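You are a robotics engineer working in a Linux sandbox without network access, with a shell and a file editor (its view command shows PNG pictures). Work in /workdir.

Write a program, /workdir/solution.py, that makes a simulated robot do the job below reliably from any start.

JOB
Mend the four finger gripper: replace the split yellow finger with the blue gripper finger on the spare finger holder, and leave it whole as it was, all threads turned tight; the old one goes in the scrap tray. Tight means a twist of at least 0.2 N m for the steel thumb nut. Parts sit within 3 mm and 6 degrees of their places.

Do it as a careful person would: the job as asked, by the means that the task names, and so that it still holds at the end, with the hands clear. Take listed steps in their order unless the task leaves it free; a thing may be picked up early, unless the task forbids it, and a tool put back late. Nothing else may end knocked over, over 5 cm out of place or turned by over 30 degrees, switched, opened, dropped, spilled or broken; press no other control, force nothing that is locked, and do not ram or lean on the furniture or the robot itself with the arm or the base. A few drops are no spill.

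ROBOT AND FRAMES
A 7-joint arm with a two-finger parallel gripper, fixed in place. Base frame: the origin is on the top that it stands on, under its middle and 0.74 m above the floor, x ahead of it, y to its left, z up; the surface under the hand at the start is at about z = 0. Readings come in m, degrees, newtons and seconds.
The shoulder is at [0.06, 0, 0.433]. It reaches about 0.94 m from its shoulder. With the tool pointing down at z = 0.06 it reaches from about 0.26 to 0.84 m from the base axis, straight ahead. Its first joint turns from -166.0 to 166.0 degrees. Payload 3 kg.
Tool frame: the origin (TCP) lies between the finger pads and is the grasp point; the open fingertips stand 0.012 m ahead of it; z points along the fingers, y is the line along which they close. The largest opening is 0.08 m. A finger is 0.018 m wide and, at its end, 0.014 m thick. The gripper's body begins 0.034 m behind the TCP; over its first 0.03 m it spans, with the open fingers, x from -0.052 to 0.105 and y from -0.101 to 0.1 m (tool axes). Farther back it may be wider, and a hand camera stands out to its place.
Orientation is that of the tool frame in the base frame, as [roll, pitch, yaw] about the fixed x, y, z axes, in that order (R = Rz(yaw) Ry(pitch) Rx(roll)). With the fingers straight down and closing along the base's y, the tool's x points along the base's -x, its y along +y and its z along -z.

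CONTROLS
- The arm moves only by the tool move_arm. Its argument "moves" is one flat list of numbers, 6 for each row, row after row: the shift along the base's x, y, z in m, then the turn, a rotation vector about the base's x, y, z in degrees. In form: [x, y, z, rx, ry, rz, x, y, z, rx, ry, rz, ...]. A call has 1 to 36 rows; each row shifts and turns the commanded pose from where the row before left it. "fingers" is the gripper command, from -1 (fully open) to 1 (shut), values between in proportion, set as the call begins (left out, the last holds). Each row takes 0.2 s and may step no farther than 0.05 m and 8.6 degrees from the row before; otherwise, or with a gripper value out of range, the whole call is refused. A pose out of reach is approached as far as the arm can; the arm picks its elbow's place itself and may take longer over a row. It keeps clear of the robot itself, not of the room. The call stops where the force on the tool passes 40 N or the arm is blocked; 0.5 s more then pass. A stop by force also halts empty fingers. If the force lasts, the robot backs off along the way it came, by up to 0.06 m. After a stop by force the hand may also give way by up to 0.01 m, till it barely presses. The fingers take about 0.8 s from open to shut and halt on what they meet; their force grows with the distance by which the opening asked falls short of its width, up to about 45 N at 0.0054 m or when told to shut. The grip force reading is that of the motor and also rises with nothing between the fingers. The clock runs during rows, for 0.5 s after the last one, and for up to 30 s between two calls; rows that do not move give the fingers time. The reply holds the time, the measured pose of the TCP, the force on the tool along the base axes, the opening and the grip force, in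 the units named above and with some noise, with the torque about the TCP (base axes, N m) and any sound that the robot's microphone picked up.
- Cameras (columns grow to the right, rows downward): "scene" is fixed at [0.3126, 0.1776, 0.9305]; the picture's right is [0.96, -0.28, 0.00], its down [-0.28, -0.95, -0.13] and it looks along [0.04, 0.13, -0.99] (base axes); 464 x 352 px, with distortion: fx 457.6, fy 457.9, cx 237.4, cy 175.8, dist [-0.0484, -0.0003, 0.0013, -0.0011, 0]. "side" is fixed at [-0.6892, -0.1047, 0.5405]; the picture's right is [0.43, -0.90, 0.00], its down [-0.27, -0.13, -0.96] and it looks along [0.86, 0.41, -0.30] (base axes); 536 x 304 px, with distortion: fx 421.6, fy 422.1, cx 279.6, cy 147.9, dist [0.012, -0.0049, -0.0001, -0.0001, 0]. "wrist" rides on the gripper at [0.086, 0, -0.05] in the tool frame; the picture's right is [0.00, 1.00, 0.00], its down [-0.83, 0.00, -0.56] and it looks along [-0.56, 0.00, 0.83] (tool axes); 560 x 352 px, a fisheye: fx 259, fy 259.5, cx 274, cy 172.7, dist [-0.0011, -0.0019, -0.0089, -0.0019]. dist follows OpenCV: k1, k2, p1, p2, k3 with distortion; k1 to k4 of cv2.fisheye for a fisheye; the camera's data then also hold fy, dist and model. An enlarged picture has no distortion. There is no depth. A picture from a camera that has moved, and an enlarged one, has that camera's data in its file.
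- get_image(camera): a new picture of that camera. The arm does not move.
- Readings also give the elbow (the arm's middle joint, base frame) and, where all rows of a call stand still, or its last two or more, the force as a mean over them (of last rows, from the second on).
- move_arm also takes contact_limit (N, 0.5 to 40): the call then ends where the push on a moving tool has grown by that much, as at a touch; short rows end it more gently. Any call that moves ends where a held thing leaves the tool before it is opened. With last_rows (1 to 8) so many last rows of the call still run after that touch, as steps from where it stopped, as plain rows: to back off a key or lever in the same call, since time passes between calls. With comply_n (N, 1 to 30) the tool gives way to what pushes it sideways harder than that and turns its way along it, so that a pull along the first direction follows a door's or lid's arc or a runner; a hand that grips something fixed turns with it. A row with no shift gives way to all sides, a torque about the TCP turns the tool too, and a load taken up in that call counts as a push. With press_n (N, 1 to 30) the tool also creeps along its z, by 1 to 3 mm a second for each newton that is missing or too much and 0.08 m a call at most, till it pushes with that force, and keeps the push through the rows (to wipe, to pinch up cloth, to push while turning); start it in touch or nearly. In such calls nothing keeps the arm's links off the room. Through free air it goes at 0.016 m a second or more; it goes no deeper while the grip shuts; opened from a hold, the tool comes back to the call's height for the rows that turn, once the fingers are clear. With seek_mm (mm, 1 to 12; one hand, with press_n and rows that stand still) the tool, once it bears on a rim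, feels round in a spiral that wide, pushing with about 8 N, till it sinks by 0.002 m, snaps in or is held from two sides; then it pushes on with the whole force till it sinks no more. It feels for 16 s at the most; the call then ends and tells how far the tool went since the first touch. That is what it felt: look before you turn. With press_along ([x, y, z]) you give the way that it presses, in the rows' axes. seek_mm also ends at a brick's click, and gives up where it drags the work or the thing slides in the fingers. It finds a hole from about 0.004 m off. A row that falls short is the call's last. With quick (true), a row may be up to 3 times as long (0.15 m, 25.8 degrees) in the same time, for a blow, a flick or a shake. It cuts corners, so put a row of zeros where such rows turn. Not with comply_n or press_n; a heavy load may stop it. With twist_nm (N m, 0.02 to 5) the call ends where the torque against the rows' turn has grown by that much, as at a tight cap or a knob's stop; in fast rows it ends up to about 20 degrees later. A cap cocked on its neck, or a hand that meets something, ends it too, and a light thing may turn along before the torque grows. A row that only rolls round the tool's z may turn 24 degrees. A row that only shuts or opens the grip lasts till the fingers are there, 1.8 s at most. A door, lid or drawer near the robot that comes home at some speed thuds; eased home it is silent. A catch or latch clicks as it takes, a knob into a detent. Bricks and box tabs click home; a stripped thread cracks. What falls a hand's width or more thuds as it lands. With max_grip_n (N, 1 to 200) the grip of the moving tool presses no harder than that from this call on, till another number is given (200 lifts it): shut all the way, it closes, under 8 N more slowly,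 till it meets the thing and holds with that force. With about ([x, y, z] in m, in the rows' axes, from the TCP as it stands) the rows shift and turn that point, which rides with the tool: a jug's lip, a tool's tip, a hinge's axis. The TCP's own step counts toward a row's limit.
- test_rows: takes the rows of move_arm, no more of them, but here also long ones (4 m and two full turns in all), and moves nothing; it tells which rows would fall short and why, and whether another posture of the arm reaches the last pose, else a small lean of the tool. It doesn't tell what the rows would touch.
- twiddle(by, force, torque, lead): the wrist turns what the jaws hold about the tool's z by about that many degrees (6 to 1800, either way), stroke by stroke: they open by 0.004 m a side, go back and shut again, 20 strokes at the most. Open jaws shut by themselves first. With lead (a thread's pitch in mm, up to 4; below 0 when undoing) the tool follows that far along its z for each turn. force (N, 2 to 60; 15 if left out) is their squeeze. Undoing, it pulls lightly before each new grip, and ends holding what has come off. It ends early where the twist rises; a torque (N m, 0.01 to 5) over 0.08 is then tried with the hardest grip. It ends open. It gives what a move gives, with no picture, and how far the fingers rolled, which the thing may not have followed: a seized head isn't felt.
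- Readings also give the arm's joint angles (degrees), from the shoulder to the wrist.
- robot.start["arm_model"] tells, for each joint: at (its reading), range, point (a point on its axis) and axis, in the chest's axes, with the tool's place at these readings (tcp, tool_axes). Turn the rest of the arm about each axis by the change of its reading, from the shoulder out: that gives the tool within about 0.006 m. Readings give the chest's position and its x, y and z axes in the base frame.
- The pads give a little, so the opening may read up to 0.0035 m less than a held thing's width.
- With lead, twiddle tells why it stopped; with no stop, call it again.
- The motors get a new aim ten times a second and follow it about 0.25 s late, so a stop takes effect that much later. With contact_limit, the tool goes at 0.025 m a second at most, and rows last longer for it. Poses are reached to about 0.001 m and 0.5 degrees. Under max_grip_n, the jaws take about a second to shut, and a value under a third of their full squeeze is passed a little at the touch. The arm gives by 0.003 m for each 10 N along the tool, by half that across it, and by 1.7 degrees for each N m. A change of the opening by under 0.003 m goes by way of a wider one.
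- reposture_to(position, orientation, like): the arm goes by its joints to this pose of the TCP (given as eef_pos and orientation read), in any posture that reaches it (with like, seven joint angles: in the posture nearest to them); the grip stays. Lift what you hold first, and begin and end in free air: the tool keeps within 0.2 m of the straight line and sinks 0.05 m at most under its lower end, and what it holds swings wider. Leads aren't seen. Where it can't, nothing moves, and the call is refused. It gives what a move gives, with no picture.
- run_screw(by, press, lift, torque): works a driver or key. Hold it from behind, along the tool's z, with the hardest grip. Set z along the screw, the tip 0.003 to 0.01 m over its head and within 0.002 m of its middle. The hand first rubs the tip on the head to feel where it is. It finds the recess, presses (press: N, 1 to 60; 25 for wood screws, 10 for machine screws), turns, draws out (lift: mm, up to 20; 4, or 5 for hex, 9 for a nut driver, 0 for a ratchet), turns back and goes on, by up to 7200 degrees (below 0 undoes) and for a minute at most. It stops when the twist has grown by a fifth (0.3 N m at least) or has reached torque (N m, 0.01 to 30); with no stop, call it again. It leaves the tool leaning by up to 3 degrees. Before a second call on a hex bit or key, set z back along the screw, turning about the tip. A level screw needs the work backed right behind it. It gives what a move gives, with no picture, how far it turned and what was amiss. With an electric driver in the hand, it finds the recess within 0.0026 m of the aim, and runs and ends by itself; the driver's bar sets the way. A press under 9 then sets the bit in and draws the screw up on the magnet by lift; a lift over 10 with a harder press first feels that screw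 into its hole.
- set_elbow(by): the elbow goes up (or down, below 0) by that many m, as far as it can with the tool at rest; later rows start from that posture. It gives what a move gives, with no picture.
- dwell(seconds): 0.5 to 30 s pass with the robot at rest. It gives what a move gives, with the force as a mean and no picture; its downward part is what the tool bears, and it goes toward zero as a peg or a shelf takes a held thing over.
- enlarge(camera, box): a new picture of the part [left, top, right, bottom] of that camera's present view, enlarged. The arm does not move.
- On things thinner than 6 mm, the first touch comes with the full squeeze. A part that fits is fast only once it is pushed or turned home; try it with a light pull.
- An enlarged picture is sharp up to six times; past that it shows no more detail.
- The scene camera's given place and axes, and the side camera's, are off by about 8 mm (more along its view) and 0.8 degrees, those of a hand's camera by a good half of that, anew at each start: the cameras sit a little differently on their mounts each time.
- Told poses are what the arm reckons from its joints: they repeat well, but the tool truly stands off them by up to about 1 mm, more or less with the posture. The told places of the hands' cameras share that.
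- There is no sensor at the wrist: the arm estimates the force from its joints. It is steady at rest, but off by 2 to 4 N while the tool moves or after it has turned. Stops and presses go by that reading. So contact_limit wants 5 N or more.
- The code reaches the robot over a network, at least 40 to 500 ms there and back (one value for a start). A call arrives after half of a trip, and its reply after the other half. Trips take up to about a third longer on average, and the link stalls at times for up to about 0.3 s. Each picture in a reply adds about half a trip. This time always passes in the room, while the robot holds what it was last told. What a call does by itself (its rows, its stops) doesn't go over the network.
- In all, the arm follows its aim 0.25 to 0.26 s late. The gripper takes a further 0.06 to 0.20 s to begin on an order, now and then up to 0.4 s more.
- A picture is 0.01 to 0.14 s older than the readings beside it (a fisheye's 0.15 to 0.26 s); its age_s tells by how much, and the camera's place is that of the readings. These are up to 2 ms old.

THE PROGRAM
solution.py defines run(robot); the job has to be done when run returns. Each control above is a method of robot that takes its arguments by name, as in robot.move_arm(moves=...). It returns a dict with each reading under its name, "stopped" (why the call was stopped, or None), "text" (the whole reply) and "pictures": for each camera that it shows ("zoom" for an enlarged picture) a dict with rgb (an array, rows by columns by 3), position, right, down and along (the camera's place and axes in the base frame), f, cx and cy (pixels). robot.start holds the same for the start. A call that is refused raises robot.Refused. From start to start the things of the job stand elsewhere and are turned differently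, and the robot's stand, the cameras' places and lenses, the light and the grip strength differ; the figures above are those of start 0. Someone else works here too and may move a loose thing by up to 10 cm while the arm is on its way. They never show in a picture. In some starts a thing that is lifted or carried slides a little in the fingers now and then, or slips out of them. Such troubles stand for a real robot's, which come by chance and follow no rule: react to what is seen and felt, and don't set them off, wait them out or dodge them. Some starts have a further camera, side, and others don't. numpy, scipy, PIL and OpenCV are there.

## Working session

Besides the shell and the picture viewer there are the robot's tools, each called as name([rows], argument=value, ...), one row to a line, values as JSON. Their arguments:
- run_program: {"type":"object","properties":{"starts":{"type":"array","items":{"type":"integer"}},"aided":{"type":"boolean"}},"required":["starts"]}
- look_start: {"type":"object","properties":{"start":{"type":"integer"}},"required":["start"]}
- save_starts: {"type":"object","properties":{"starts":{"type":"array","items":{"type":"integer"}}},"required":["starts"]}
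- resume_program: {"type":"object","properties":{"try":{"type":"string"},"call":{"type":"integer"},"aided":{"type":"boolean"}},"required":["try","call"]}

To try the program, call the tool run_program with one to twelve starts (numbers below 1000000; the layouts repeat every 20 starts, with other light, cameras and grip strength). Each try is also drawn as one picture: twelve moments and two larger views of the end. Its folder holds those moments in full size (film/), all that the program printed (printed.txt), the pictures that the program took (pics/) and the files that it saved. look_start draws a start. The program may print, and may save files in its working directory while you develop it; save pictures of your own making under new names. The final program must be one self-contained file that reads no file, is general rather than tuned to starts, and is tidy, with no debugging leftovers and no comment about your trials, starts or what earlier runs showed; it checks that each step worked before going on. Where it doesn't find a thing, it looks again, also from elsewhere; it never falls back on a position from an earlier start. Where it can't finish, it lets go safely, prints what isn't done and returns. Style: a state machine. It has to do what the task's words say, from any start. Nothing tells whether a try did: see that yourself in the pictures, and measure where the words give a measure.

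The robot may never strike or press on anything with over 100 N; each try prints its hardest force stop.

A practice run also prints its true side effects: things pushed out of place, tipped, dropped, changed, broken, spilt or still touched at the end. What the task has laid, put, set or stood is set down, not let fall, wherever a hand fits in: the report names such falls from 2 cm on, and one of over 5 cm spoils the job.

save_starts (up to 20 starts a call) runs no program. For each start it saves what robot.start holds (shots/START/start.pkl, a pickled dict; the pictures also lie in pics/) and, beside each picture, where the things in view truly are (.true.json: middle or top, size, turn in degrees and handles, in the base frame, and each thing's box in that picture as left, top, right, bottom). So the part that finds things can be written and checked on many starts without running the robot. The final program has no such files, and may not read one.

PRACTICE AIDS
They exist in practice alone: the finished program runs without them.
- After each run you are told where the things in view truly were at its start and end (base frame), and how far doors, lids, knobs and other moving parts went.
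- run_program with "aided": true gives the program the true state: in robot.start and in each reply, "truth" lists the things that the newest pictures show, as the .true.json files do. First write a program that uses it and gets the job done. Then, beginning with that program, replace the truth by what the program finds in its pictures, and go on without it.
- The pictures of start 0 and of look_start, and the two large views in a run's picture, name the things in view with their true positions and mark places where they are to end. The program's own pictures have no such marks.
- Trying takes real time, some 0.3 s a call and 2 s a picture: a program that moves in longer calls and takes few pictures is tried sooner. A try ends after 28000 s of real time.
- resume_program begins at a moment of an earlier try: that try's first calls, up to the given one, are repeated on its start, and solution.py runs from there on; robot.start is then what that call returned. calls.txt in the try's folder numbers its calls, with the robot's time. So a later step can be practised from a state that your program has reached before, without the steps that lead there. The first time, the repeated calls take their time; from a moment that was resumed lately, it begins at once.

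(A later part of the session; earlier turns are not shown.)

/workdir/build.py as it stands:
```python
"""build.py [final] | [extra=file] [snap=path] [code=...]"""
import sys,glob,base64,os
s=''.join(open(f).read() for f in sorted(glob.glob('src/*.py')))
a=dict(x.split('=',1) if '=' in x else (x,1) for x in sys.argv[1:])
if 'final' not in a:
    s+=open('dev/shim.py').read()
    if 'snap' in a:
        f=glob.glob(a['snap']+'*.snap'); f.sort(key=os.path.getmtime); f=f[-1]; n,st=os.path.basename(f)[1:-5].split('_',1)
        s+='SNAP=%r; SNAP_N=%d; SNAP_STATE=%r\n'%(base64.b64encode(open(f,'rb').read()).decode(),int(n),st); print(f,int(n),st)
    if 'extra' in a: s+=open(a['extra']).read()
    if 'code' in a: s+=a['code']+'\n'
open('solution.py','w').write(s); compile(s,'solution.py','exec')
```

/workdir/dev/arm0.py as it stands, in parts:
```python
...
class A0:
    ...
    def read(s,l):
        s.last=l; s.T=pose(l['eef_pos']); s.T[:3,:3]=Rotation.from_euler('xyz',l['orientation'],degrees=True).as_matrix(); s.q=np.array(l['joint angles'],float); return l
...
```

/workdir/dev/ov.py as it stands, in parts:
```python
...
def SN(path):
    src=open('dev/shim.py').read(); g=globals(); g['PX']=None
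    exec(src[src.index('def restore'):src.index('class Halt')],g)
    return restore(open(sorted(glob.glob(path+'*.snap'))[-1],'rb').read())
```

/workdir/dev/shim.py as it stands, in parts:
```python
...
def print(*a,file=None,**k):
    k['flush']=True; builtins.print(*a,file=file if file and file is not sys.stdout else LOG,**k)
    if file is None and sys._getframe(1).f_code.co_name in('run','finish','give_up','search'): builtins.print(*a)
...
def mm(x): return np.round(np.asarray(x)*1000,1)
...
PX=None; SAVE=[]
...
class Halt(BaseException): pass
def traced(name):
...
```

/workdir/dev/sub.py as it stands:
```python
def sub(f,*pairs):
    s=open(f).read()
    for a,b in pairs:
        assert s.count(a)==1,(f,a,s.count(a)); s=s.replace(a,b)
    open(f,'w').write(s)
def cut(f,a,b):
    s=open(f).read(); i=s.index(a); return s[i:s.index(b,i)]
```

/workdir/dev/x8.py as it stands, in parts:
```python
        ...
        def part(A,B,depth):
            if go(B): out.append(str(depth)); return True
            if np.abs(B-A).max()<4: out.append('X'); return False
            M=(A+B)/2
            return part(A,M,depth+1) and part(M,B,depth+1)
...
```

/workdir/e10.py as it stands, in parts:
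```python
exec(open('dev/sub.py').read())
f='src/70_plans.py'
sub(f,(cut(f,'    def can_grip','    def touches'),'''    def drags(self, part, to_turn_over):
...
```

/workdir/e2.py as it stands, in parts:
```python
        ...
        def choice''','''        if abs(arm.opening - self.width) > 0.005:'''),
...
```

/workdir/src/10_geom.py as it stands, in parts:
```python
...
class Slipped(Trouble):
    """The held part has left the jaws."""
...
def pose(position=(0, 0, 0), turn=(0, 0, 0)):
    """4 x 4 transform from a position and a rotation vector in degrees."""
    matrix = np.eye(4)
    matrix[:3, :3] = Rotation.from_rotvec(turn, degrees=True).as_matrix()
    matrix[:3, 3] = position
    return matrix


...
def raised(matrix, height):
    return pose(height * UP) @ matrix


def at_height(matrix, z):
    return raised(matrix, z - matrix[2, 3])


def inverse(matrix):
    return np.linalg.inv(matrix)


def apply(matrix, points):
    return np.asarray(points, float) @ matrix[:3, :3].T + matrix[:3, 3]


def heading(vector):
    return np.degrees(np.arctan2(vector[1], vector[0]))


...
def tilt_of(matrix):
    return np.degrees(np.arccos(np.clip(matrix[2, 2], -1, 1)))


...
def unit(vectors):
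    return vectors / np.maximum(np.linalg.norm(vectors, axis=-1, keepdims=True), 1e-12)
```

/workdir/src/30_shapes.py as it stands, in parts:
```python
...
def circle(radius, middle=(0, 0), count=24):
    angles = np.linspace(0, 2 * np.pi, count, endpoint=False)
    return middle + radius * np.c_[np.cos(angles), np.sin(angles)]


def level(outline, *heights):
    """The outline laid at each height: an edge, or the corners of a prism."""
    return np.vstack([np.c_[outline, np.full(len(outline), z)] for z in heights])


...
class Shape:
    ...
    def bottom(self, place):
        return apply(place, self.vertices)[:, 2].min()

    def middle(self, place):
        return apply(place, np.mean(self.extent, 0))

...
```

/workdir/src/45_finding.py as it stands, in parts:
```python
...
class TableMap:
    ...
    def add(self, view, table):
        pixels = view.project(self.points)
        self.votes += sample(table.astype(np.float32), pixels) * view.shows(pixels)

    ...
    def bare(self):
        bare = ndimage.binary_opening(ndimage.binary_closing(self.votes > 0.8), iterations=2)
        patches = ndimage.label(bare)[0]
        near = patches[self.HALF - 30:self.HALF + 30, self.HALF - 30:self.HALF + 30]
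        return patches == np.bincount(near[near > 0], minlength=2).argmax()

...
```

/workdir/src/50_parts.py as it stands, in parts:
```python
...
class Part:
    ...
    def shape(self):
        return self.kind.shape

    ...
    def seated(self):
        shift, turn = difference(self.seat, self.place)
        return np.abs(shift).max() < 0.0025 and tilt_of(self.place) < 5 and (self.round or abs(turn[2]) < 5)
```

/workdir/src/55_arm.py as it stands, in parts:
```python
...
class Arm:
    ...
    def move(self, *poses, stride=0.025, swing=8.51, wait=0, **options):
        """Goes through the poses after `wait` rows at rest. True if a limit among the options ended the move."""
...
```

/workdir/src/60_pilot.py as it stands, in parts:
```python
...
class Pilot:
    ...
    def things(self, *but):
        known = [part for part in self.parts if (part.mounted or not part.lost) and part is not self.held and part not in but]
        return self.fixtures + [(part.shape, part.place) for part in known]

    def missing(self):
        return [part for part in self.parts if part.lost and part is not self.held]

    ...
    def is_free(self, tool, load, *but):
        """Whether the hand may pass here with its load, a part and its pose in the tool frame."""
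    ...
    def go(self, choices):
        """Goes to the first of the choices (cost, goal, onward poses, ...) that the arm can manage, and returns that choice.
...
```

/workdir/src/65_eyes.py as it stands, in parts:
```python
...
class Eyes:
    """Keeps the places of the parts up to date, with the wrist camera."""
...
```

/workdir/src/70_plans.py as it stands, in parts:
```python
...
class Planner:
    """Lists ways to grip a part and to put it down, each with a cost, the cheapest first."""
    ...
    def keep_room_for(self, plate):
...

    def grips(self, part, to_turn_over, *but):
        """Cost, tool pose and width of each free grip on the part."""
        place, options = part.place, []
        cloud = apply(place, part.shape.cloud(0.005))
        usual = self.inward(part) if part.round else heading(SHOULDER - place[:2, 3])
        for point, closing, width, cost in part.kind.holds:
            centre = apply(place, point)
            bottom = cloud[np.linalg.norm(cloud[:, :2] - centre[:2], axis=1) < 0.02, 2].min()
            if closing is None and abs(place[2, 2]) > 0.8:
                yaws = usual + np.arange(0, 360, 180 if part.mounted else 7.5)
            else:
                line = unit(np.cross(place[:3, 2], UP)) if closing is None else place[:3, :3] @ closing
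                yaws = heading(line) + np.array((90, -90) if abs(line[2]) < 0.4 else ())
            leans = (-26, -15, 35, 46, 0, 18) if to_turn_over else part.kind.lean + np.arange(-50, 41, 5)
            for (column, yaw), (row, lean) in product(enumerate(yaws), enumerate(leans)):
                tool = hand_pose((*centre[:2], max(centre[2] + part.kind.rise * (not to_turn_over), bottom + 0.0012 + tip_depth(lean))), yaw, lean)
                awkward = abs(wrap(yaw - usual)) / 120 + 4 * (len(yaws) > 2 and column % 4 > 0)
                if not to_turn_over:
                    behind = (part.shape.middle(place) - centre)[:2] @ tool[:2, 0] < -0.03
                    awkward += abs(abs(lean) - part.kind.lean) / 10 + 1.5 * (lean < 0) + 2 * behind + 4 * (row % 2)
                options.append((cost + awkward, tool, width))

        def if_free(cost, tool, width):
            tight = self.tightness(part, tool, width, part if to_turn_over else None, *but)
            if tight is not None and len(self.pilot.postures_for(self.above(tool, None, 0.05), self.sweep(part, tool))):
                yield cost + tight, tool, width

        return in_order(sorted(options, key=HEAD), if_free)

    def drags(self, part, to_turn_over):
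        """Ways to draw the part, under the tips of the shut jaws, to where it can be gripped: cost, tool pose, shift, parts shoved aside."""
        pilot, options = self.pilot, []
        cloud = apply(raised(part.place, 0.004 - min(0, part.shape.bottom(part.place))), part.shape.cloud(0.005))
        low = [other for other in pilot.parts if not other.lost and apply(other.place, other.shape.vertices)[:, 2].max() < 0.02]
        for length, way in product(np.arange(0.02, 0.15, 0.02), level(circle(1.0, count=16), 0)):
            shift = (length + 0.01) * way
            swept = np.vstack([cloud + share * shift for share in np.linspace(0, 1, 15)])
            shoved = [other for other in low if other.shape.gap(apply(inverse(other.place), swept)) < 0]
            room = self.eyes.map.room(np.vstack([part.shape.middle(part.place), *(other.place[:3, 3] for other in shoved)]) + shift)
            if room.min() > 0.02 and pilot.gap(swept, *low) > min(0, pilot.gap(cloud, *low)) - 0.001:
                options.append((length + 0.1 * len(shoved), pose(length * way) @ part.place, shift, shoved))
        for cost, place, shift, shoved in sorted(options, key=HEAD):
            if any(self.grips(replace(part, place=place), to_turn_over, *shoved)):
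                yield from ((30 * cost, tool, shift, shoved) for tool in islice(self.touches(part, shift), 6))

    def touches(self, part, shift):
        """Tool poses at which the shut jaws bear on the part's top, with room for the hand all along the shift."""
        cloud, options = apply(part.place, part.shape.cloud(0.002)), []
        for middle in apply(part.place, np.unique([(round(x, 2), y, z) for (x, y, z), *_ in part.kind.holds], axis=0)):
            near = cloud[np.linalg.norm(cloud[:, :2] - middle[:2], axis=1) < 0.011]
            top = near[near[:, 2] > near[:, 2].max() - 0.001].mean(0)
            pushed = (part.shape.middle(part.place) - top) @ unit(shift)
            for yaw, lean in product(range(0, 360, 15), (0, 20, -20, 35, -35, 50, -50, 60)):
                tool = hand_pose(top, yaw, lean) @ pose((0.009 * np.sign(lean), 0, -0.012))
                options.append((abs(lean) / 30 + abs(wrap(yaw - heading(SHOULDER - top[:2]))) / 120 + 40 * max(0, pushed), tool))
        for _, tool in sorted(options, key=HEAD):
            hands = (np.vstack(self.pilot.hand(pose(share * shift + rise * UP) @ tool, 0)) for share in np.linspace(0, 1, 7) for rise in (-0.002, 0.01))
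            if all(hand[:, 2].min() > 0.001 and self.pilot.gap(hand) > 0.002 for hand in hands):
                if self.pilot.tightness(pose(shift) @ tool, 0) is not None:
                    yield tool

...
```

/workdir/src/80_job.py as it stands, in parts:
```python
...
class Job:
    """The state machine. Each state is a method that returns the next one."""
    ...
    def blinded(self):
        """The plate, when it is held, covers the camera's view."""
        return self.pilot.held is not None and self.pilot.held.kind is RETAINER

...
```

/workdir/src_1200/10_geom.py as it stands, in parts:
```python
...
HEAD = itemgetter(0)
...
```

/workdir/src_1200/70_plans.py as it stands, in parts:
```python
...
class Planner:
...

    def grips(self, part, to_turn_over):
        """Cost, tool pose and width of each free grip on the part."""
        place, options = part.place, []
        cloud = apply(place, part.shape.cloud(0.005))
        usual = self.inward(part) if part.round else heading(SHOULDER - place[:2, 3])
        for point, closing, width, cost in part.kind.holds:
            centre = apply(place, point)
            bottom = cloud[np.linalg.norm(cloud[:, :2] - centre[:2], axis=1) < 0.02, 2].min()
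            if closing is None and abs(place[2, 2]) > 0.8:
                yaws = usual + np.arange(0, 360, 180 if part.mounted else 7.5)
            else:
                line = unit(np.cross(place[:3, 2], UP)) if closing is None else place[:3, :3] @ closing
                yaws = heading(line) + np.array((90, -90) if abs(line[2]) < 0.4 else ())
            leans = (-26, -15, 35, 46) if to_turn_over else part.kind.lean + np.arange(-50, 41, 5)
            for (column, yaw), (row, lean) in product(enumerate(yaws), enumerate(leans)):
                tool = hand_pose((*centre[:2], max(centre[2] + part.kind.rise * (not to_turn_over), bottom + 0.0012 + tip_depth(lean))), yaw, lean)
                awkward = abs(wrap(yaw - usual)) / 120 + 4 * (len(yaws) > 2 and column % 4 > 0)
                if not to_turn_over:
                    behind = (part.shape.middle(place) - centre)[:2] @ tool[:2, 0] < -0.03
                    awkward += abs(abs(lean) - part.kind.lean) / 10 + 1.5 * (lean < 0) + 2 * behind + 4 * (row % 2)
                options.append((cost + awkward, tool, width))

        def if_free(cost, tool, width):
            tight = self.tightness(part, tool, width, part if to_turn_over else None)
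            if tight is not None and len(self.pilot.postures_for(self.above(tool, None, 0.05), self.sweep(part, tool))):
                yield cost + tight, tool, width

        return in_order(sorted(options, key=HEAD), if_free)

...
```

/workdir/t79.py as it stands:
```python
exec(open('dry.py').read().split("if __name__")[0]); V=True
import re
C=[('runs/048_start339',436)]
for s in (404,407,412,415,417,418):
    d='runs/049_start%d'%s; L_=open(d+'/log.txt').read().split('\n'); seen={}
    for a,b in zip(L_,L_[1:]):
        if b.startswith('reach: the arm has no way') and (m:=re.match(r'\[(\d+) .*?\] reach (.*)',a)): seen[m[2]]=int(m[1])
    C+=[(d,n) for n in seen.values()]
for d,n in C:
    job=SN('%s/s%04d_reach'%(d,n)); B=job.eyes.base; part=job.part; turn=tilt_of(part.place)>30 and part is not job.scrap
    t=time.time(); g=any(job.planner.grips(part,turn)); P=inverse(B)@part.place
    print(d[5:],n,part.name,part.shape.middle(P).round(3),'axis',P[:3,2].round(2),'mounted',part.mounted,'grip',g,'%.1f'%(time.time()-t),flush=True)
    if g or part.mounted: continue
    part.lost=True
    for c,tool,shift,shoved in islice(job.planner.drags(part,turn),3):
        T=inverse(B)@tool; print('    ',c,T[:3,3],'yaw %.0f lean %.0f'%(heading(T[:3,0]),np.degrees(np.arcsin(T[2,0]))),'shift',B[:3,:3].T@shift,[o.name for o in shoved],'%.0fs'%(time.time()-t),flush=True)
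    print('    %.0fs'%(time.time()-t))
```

```bash
cd /workdir && cat > e11.py <<'E'
exec(open('dev/sub.py').read())
f='src/70_plans.py'
sub(f,(cut(f,'    def drags','    def touches'),'''    def drags(self, part, to_turn_over):
        """Ways to draw the part, under the tips of the shut jaws, to where it can be gripped: cost, tool pose, shift, parts shoved."""
        pilot, options = self.pilot, []
        cloud = apply(raised(part.place, 0.002 - min(0, part.shape.bottom(part.place))), part.shape.cloud(0.005))
        low = [other for other in pilot.parts if not other.lost and apply(other.place, other.shape.vertices)[:, 2].max() < 0.02]
        for length, way in product(np.arange(0.03, 0.16, 0.02), level(circle(1.0, count=24), 0)):
            shift = length * way
            swept = np.vstack([cloud + share * shift for share in np.linspace(0, 1, 15)])
            shoved = [other for other in low if other.gap(swept) < min(0, other.gap(cloud)) - 0.0005]
            room = self.eyes.map.room(np.vstack([each.shape.middle(each.place) for each in (part, *shoved)]) + shift)
            if room.min() > 0.02 and pilot.gap(swept, *low) > min(0, pilot.gap(cloud, *low)) - 0.001:
                options.append((30 * length + 3 * len(shoved), shift, shoved))
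        for cost, shift, shoved in sorted(options, key=HEAD):
            then = Planner(copy.copy(pilot), self.eyes, self.tray)
            then.pilot.parts = [other.moved(shift) if other in shoved else other for other in pilot.parts]
            if all(any(then.grips(part.moved(shift - short * unit(shift)), to_turn_over)) for short in (0.01, 0)):
                yield from ((cost, tool, shift, shoved) for tool in islice(self.touches(part, shift), 6))

'''),
('''    def grips(self, part, to_turn_over, *but):''','''    def grips(self, part, to_turn_over):'''),
('''part if to_turn_over else None, *but)''','''part if to_turn_over else None)'''))
sub('src/50_parts.py',('''abs(turn[2]) < 5)
''','''abs(turn[2]) < 5)

    def gap(self, points):
        return self.shape.gap(apply(inverse(self.place), points))

    def moved(self, shift):
        return replace(self, place=pose(shift) @ self.place)
'''))
E
python3 e11.py && sed -i 's/islice(job.planner.drags(part,turn),3)/islice(job.planner.drags(part,turn),0,13,6)/' t79.py && timeout 570 python3 t79.py
```

```text
048_start339 436 split yellow finger [0.072 0.044 0.012] axis [ 0.62 -0.78 -0.04] mounted False grip False 0.3
     4.5 [0.0552 0.0613 0.0358] yaw 90 lean -20 shift [-0.0129  0.0483  0.    ] ['retainer plate'] 3s
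     4.5 [0.0552 0.0613 0.0358] yaw 90 lean -20 shift [-0.025   0.0433  0.    ] ['retainer plate'] 4s
     4.5 [0.0552 0.0613 0.0358] yaw 90 lean -20 shift [-0.0353  0.0354  0.    ] ['retainer plate'] 6s
    6s
049_start404 662 spare blue finger [-0.065  0.081  0.011] axis [-0.83 -0.56 -0.05] mounted False grip False 0.1
     1.5 [-0.0456  0.0943  0.0325] yaw 120 lean 0 shift [0.0483 0.013  0.    ] [] 4s
     1.5 [-0.0456  0.0943  0.0325] yaw 135 lean 0 shift [0.0433 0.025  0.    ] [] 5s
     1.5 [-0.0456  0.0943  0.0325] yaw 135 lean 0 shift [0.0353 0.0354 0.    ] [] 6s
    6s
049_start407 597 split yellow finger [0.018 0.094 0.013] axis [-0.88  0.47 -0.04] mounted False grip False 0.3
    19s
049_start412 55 far thumb nut [0.068 0.    0.098] axis [0. 0. 1.] mounted True grip True 0.2
049_start412 613 split yellow finger [0.009 0.077 0.01 ] axis [ 0.84  0.53 -0.09] mounted False grip False 0.2
     3.3000000000000003 [0.026  0.0827 0.0316] yaw -135 lean 20 shift [0.0953 0.055  0.    ] [] 2s
    12s
049_start415 1391 near spacer [-0.077 -0.033  0.01 ] axis [-0.34  0.94 -0.01] mounted False grip False 0.0
     2.7 [-0.0766 -0.0321  0.0345] yaw 60 lean 35 shift [-0.0778  0.0453  0.    ] [] 5s
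    25s
049_start417 738 spare blue finger [-0.133  0.201  0.01 ] axis [-0.47  0.88 -0.08] mounted False grip False 0.1
     2.1 [-0.1289  0.1978  0.0326] yaw -150 lean 0 shift [ 0.0347 -0.0608  0.    ] [] 2s
     2.7 [-0.1289  0.1978  0.0326] yaw -135 lean 0 shift [ 0.0634 -0.0639  0.    ] [] 3s
     2.7 [-0.1289  0.1978  0.0326] yaw -120 lean 0 shift [ 0.0447 -0.0781  0.    ] [] 5s
    5s
049_start418 503 split yellow finger [0.071 0.053 0.011] axis [ 0.97 -0.23 -0.08] mounted False grip False 0.4
     0.8999999999999999 [0.0963 0.0467 0.032 ] yaw -165 lean 35 shift [0.03   0.0001 0.    ] [] 2s
     0.8999999999999999 [0.0963 0.0467 0.032 ] yaw -165 lean 35 shift [0.029  0.0079 0.    ] [] 3s
     0.8999999999999999 [0.0963 0.0467 0.032 ] yaw -165 lean 35 shift [0.0259 0.0151 0.    ] [] 4s
    4s
```

```bash
cd /workdir && cat > dev/plan.py <<'E'
def plan(job,extra=(),k=1100,n=640):
    B=job.eyes.base; im=np.full((n*3//4,n,3),255,np.uint8); px=lambda P:np.rint((apply(inverse(B),P)[...,:2]*(1,-1))*k+(n/2,n*0.45)).astype(np.int32)
    for p in px(job.eyes.map.points[job.eyes.map.bare()]): cv2.circle(im,tuple(map(int,p)),3,(200,240,200),-1)
    for sh,P,col in [(s,P,(0,0,0)) for s,P in job.pilot.things()]+list(extra):
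        for c in sh.corners: cv2.polylines(im,[cv2.convexHull(px(apply(P,c)))],True,col,1)
    return im
E
cat > t80.py <<'E'
exec(open('dry.py').read().split("if __name__")[0]); exec(open('dev/plan.py').read())
ims=[]
for f in ('049_start404/s0662','049_start407/s0597','049_start412/s0613','049_start415/s1391','049_start417/s0738','049_start418/s0503'):
    job=SN('runs/%s_reach'%f); p=job.part; ims.append(plan(job,[(p.shape,p.place,(0,0,255))]))
cv2.imwrite('v/a.png',np.vstack([np.hstack(ims[i:i+2]) for i in (0,2,4)]))
E
python3 t80.py
```

```text
(no output)
```

View /workdir/v/a.png

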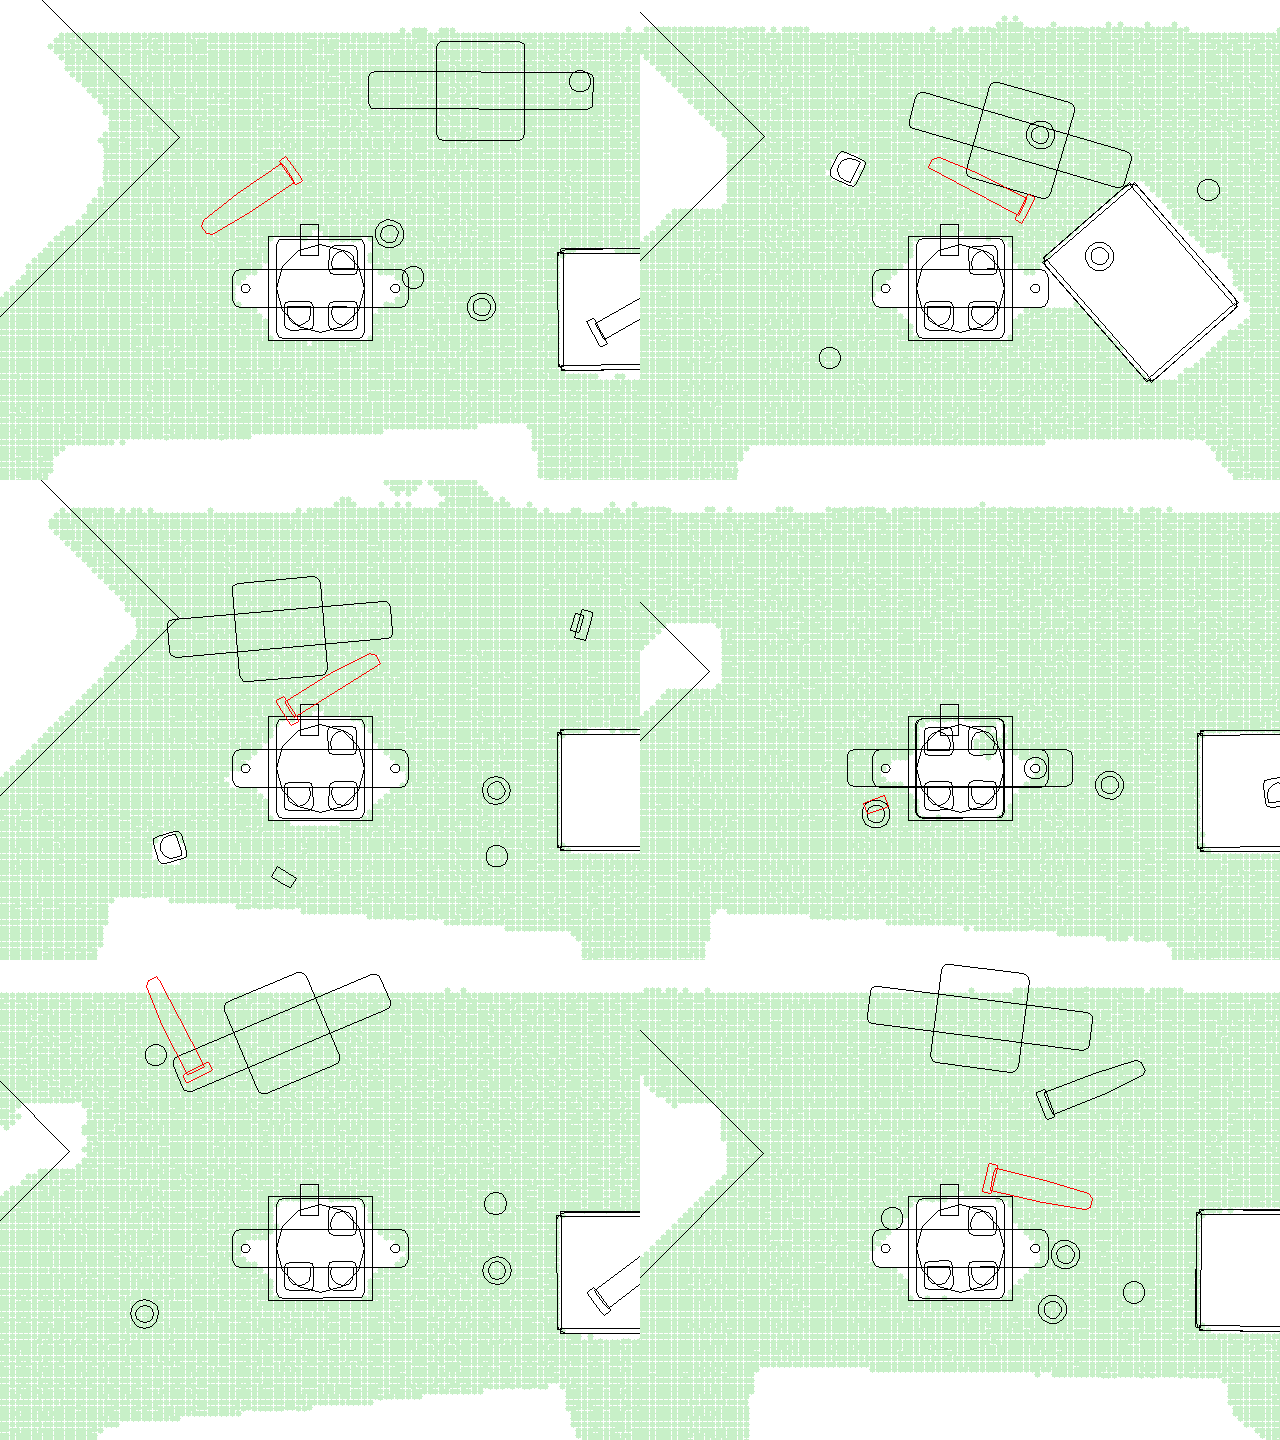

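```bash
cd /workdir && cat > dev/x10.py <<'E'
# ---- practice fixture: drops one part beside the gripper again and again
RNG=None; T=dict(mode=0,n=0,armed=True,set0=0,tries=0,i=0,t0=0,dead=set())
def true_of(self,part,point,rad=0.12):
    for t in PX.truth:
        if 'centre' in t and t['name'].split()[-1]==part.name.split()[-1] and np.linalg.norm(np.array(t['centre'])-point)<rad and t['centre'][2]<0.1 and ('yellow' in t['name'])==('yellow' in part.name):
            return 'TRUE %s uv %s yaw %s tilt %s'%(t['centre'],mm(apply(inverse(self.base),t['centre'])),t['yaw'],t['tilt'])
_examine=Eyes.examine
def examine(self,part,point):
    r=_examine(self,part,point); print('  ',true_of(self,part,point),'found' if r else 'MISSED'); return r
Eyes.examine=examine
_choose=Job.choose
def choose(self):
    if self.pilot.missing() and not self.blinded(): return self.search
    self.views=[]; self.due=None
    if self.planner.kept is None: self.planner.keep_room_for(self.parts[5])
    if self.pilot.held: return self.carry
    by={p.name:p for p in self.parts}
    names=[n for n in (['spare blue finger'] if T['mode']==0 else ['far thumb nut','far spacer'] if T['mode']==1 else ['near thumb nut','near spacer']) if n not in T['dead']]
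    if not names: raise Halt()
    p=by[names[T['i']%len(names)]]
    if not T['armed']:
        ok=tilt_of(p.place)<10 and any(self.planner.grips(p,False)); stuck=self.setbacks-T['set0']>4 or T['tries']>9
        if ok or stuck:
            print('RESULT',p.name,'OK' if ok else 'STUCK','tries',T['tries'],'setbacks',self.setbacks-T['set0'],'t %.0f'%(PX.t-T['t0'])); T['armed']=True; T['i']+=1; self.setbacks=0
            if stuck: T['dead'].add(p.name)
            if PX.t>TMAX: raise Halt()
            return self.choose
    T['tries']+=1; p.tries=0; self.part=p
    if T['tries']>20: raise Halt()
    return self.reach
Job.choose=choose; traced('choose')
_carry=Job.carry
def carry(self):
    part=self.pilot.held
    if not T['armed']: return _carry(self)
    B=self.eyes.base; choices=[]
    for k in range(12):
        a=RNG.uniform(0,2*np.pi); r=RNG.uniform(0.062,0.09) if part.round else RNG.uniform(0.07,0.11)
        if part.round and abs(r*np.sin(a))<0.03: r=0.115
        tool=self.arm.tool@pose(turn=(0,RNG.choice([0,0,45,-60]) if part.round and k<8 else 0,0)); tool[:2,3]=apply(B,(r*np.cos(a),r*np.sin(a),0))[:2]
        z=next((z for z in np.arange(0.13,0.3,0.01) if self.pilot.is_free(at_height(tool,z),self.pilot.load)),None)
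        if z: choices.append((0.1*k,at_height(tool,z),[raised(at_height(tool,z),0.04)]))
    self.pilot.go(choices); print('DROP',part.name,'at',mm(apply(inverse(B),(self.arm.tool@self.pilot.grasp)[:3,3])),'call',PX.n)
    try: self.arm.move(wait=3,fingers=1-(self.width+0.006)/0.04)
    except Trouble: pass
    T.update(armed=False,set0=self.setbacks+1,tries=0,t0=PX.t)
    raise Slipped('let go by the fixture')
carry.__name__='carry'; Job.carry=carry
_drag=Job.drag
def drag(self):
    p=self.part; a=p.shape.middle(p.place); r=_drag(self); B=inverse(self.eyes.base)
    print('   DRAGGED',p.name,mm(apply(B,a)),'->',mm(apply(B,p.shape.middle(p.place))),'tool yaw %.0f lean %.0f'%(heading((B@self.arm.tool)[:3,0]),np.degrees(np.arcsin(self.arm.tool[2,0])))); return r
Job.drag=drag
_run=run
def run(robot):
    global RNG
    seed=int(robot.start['pictures']['wrist']['rgb'].astype(np.int64).sum()); RNG=np.random.default_rng(seed)
    T['mode']=[0,1,0,2][seed%4]; print('MODE',T['mode'])
    _run(robot)
E
python3 build.py extra=dev/x10.py "code=TMAX=1200; HALT=lambda job,name: PX.t>1700" && (timeout 200 python3 dry.py 3 | tail -3)
```

```text
carry  far thumb nut        uv [0.068 0.    0.138] yaw -180 lean  14  j [ 76.  25. -32. 141.  23.  34. -22.] 0.3s
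Done: the spare finger is in, both nuts are tight and the split finger is in the scrap tray.
3 picks 12 reps 82 HELD ['spare blue finger'] top 0.15 margin 3 cpu 123 [] 
```

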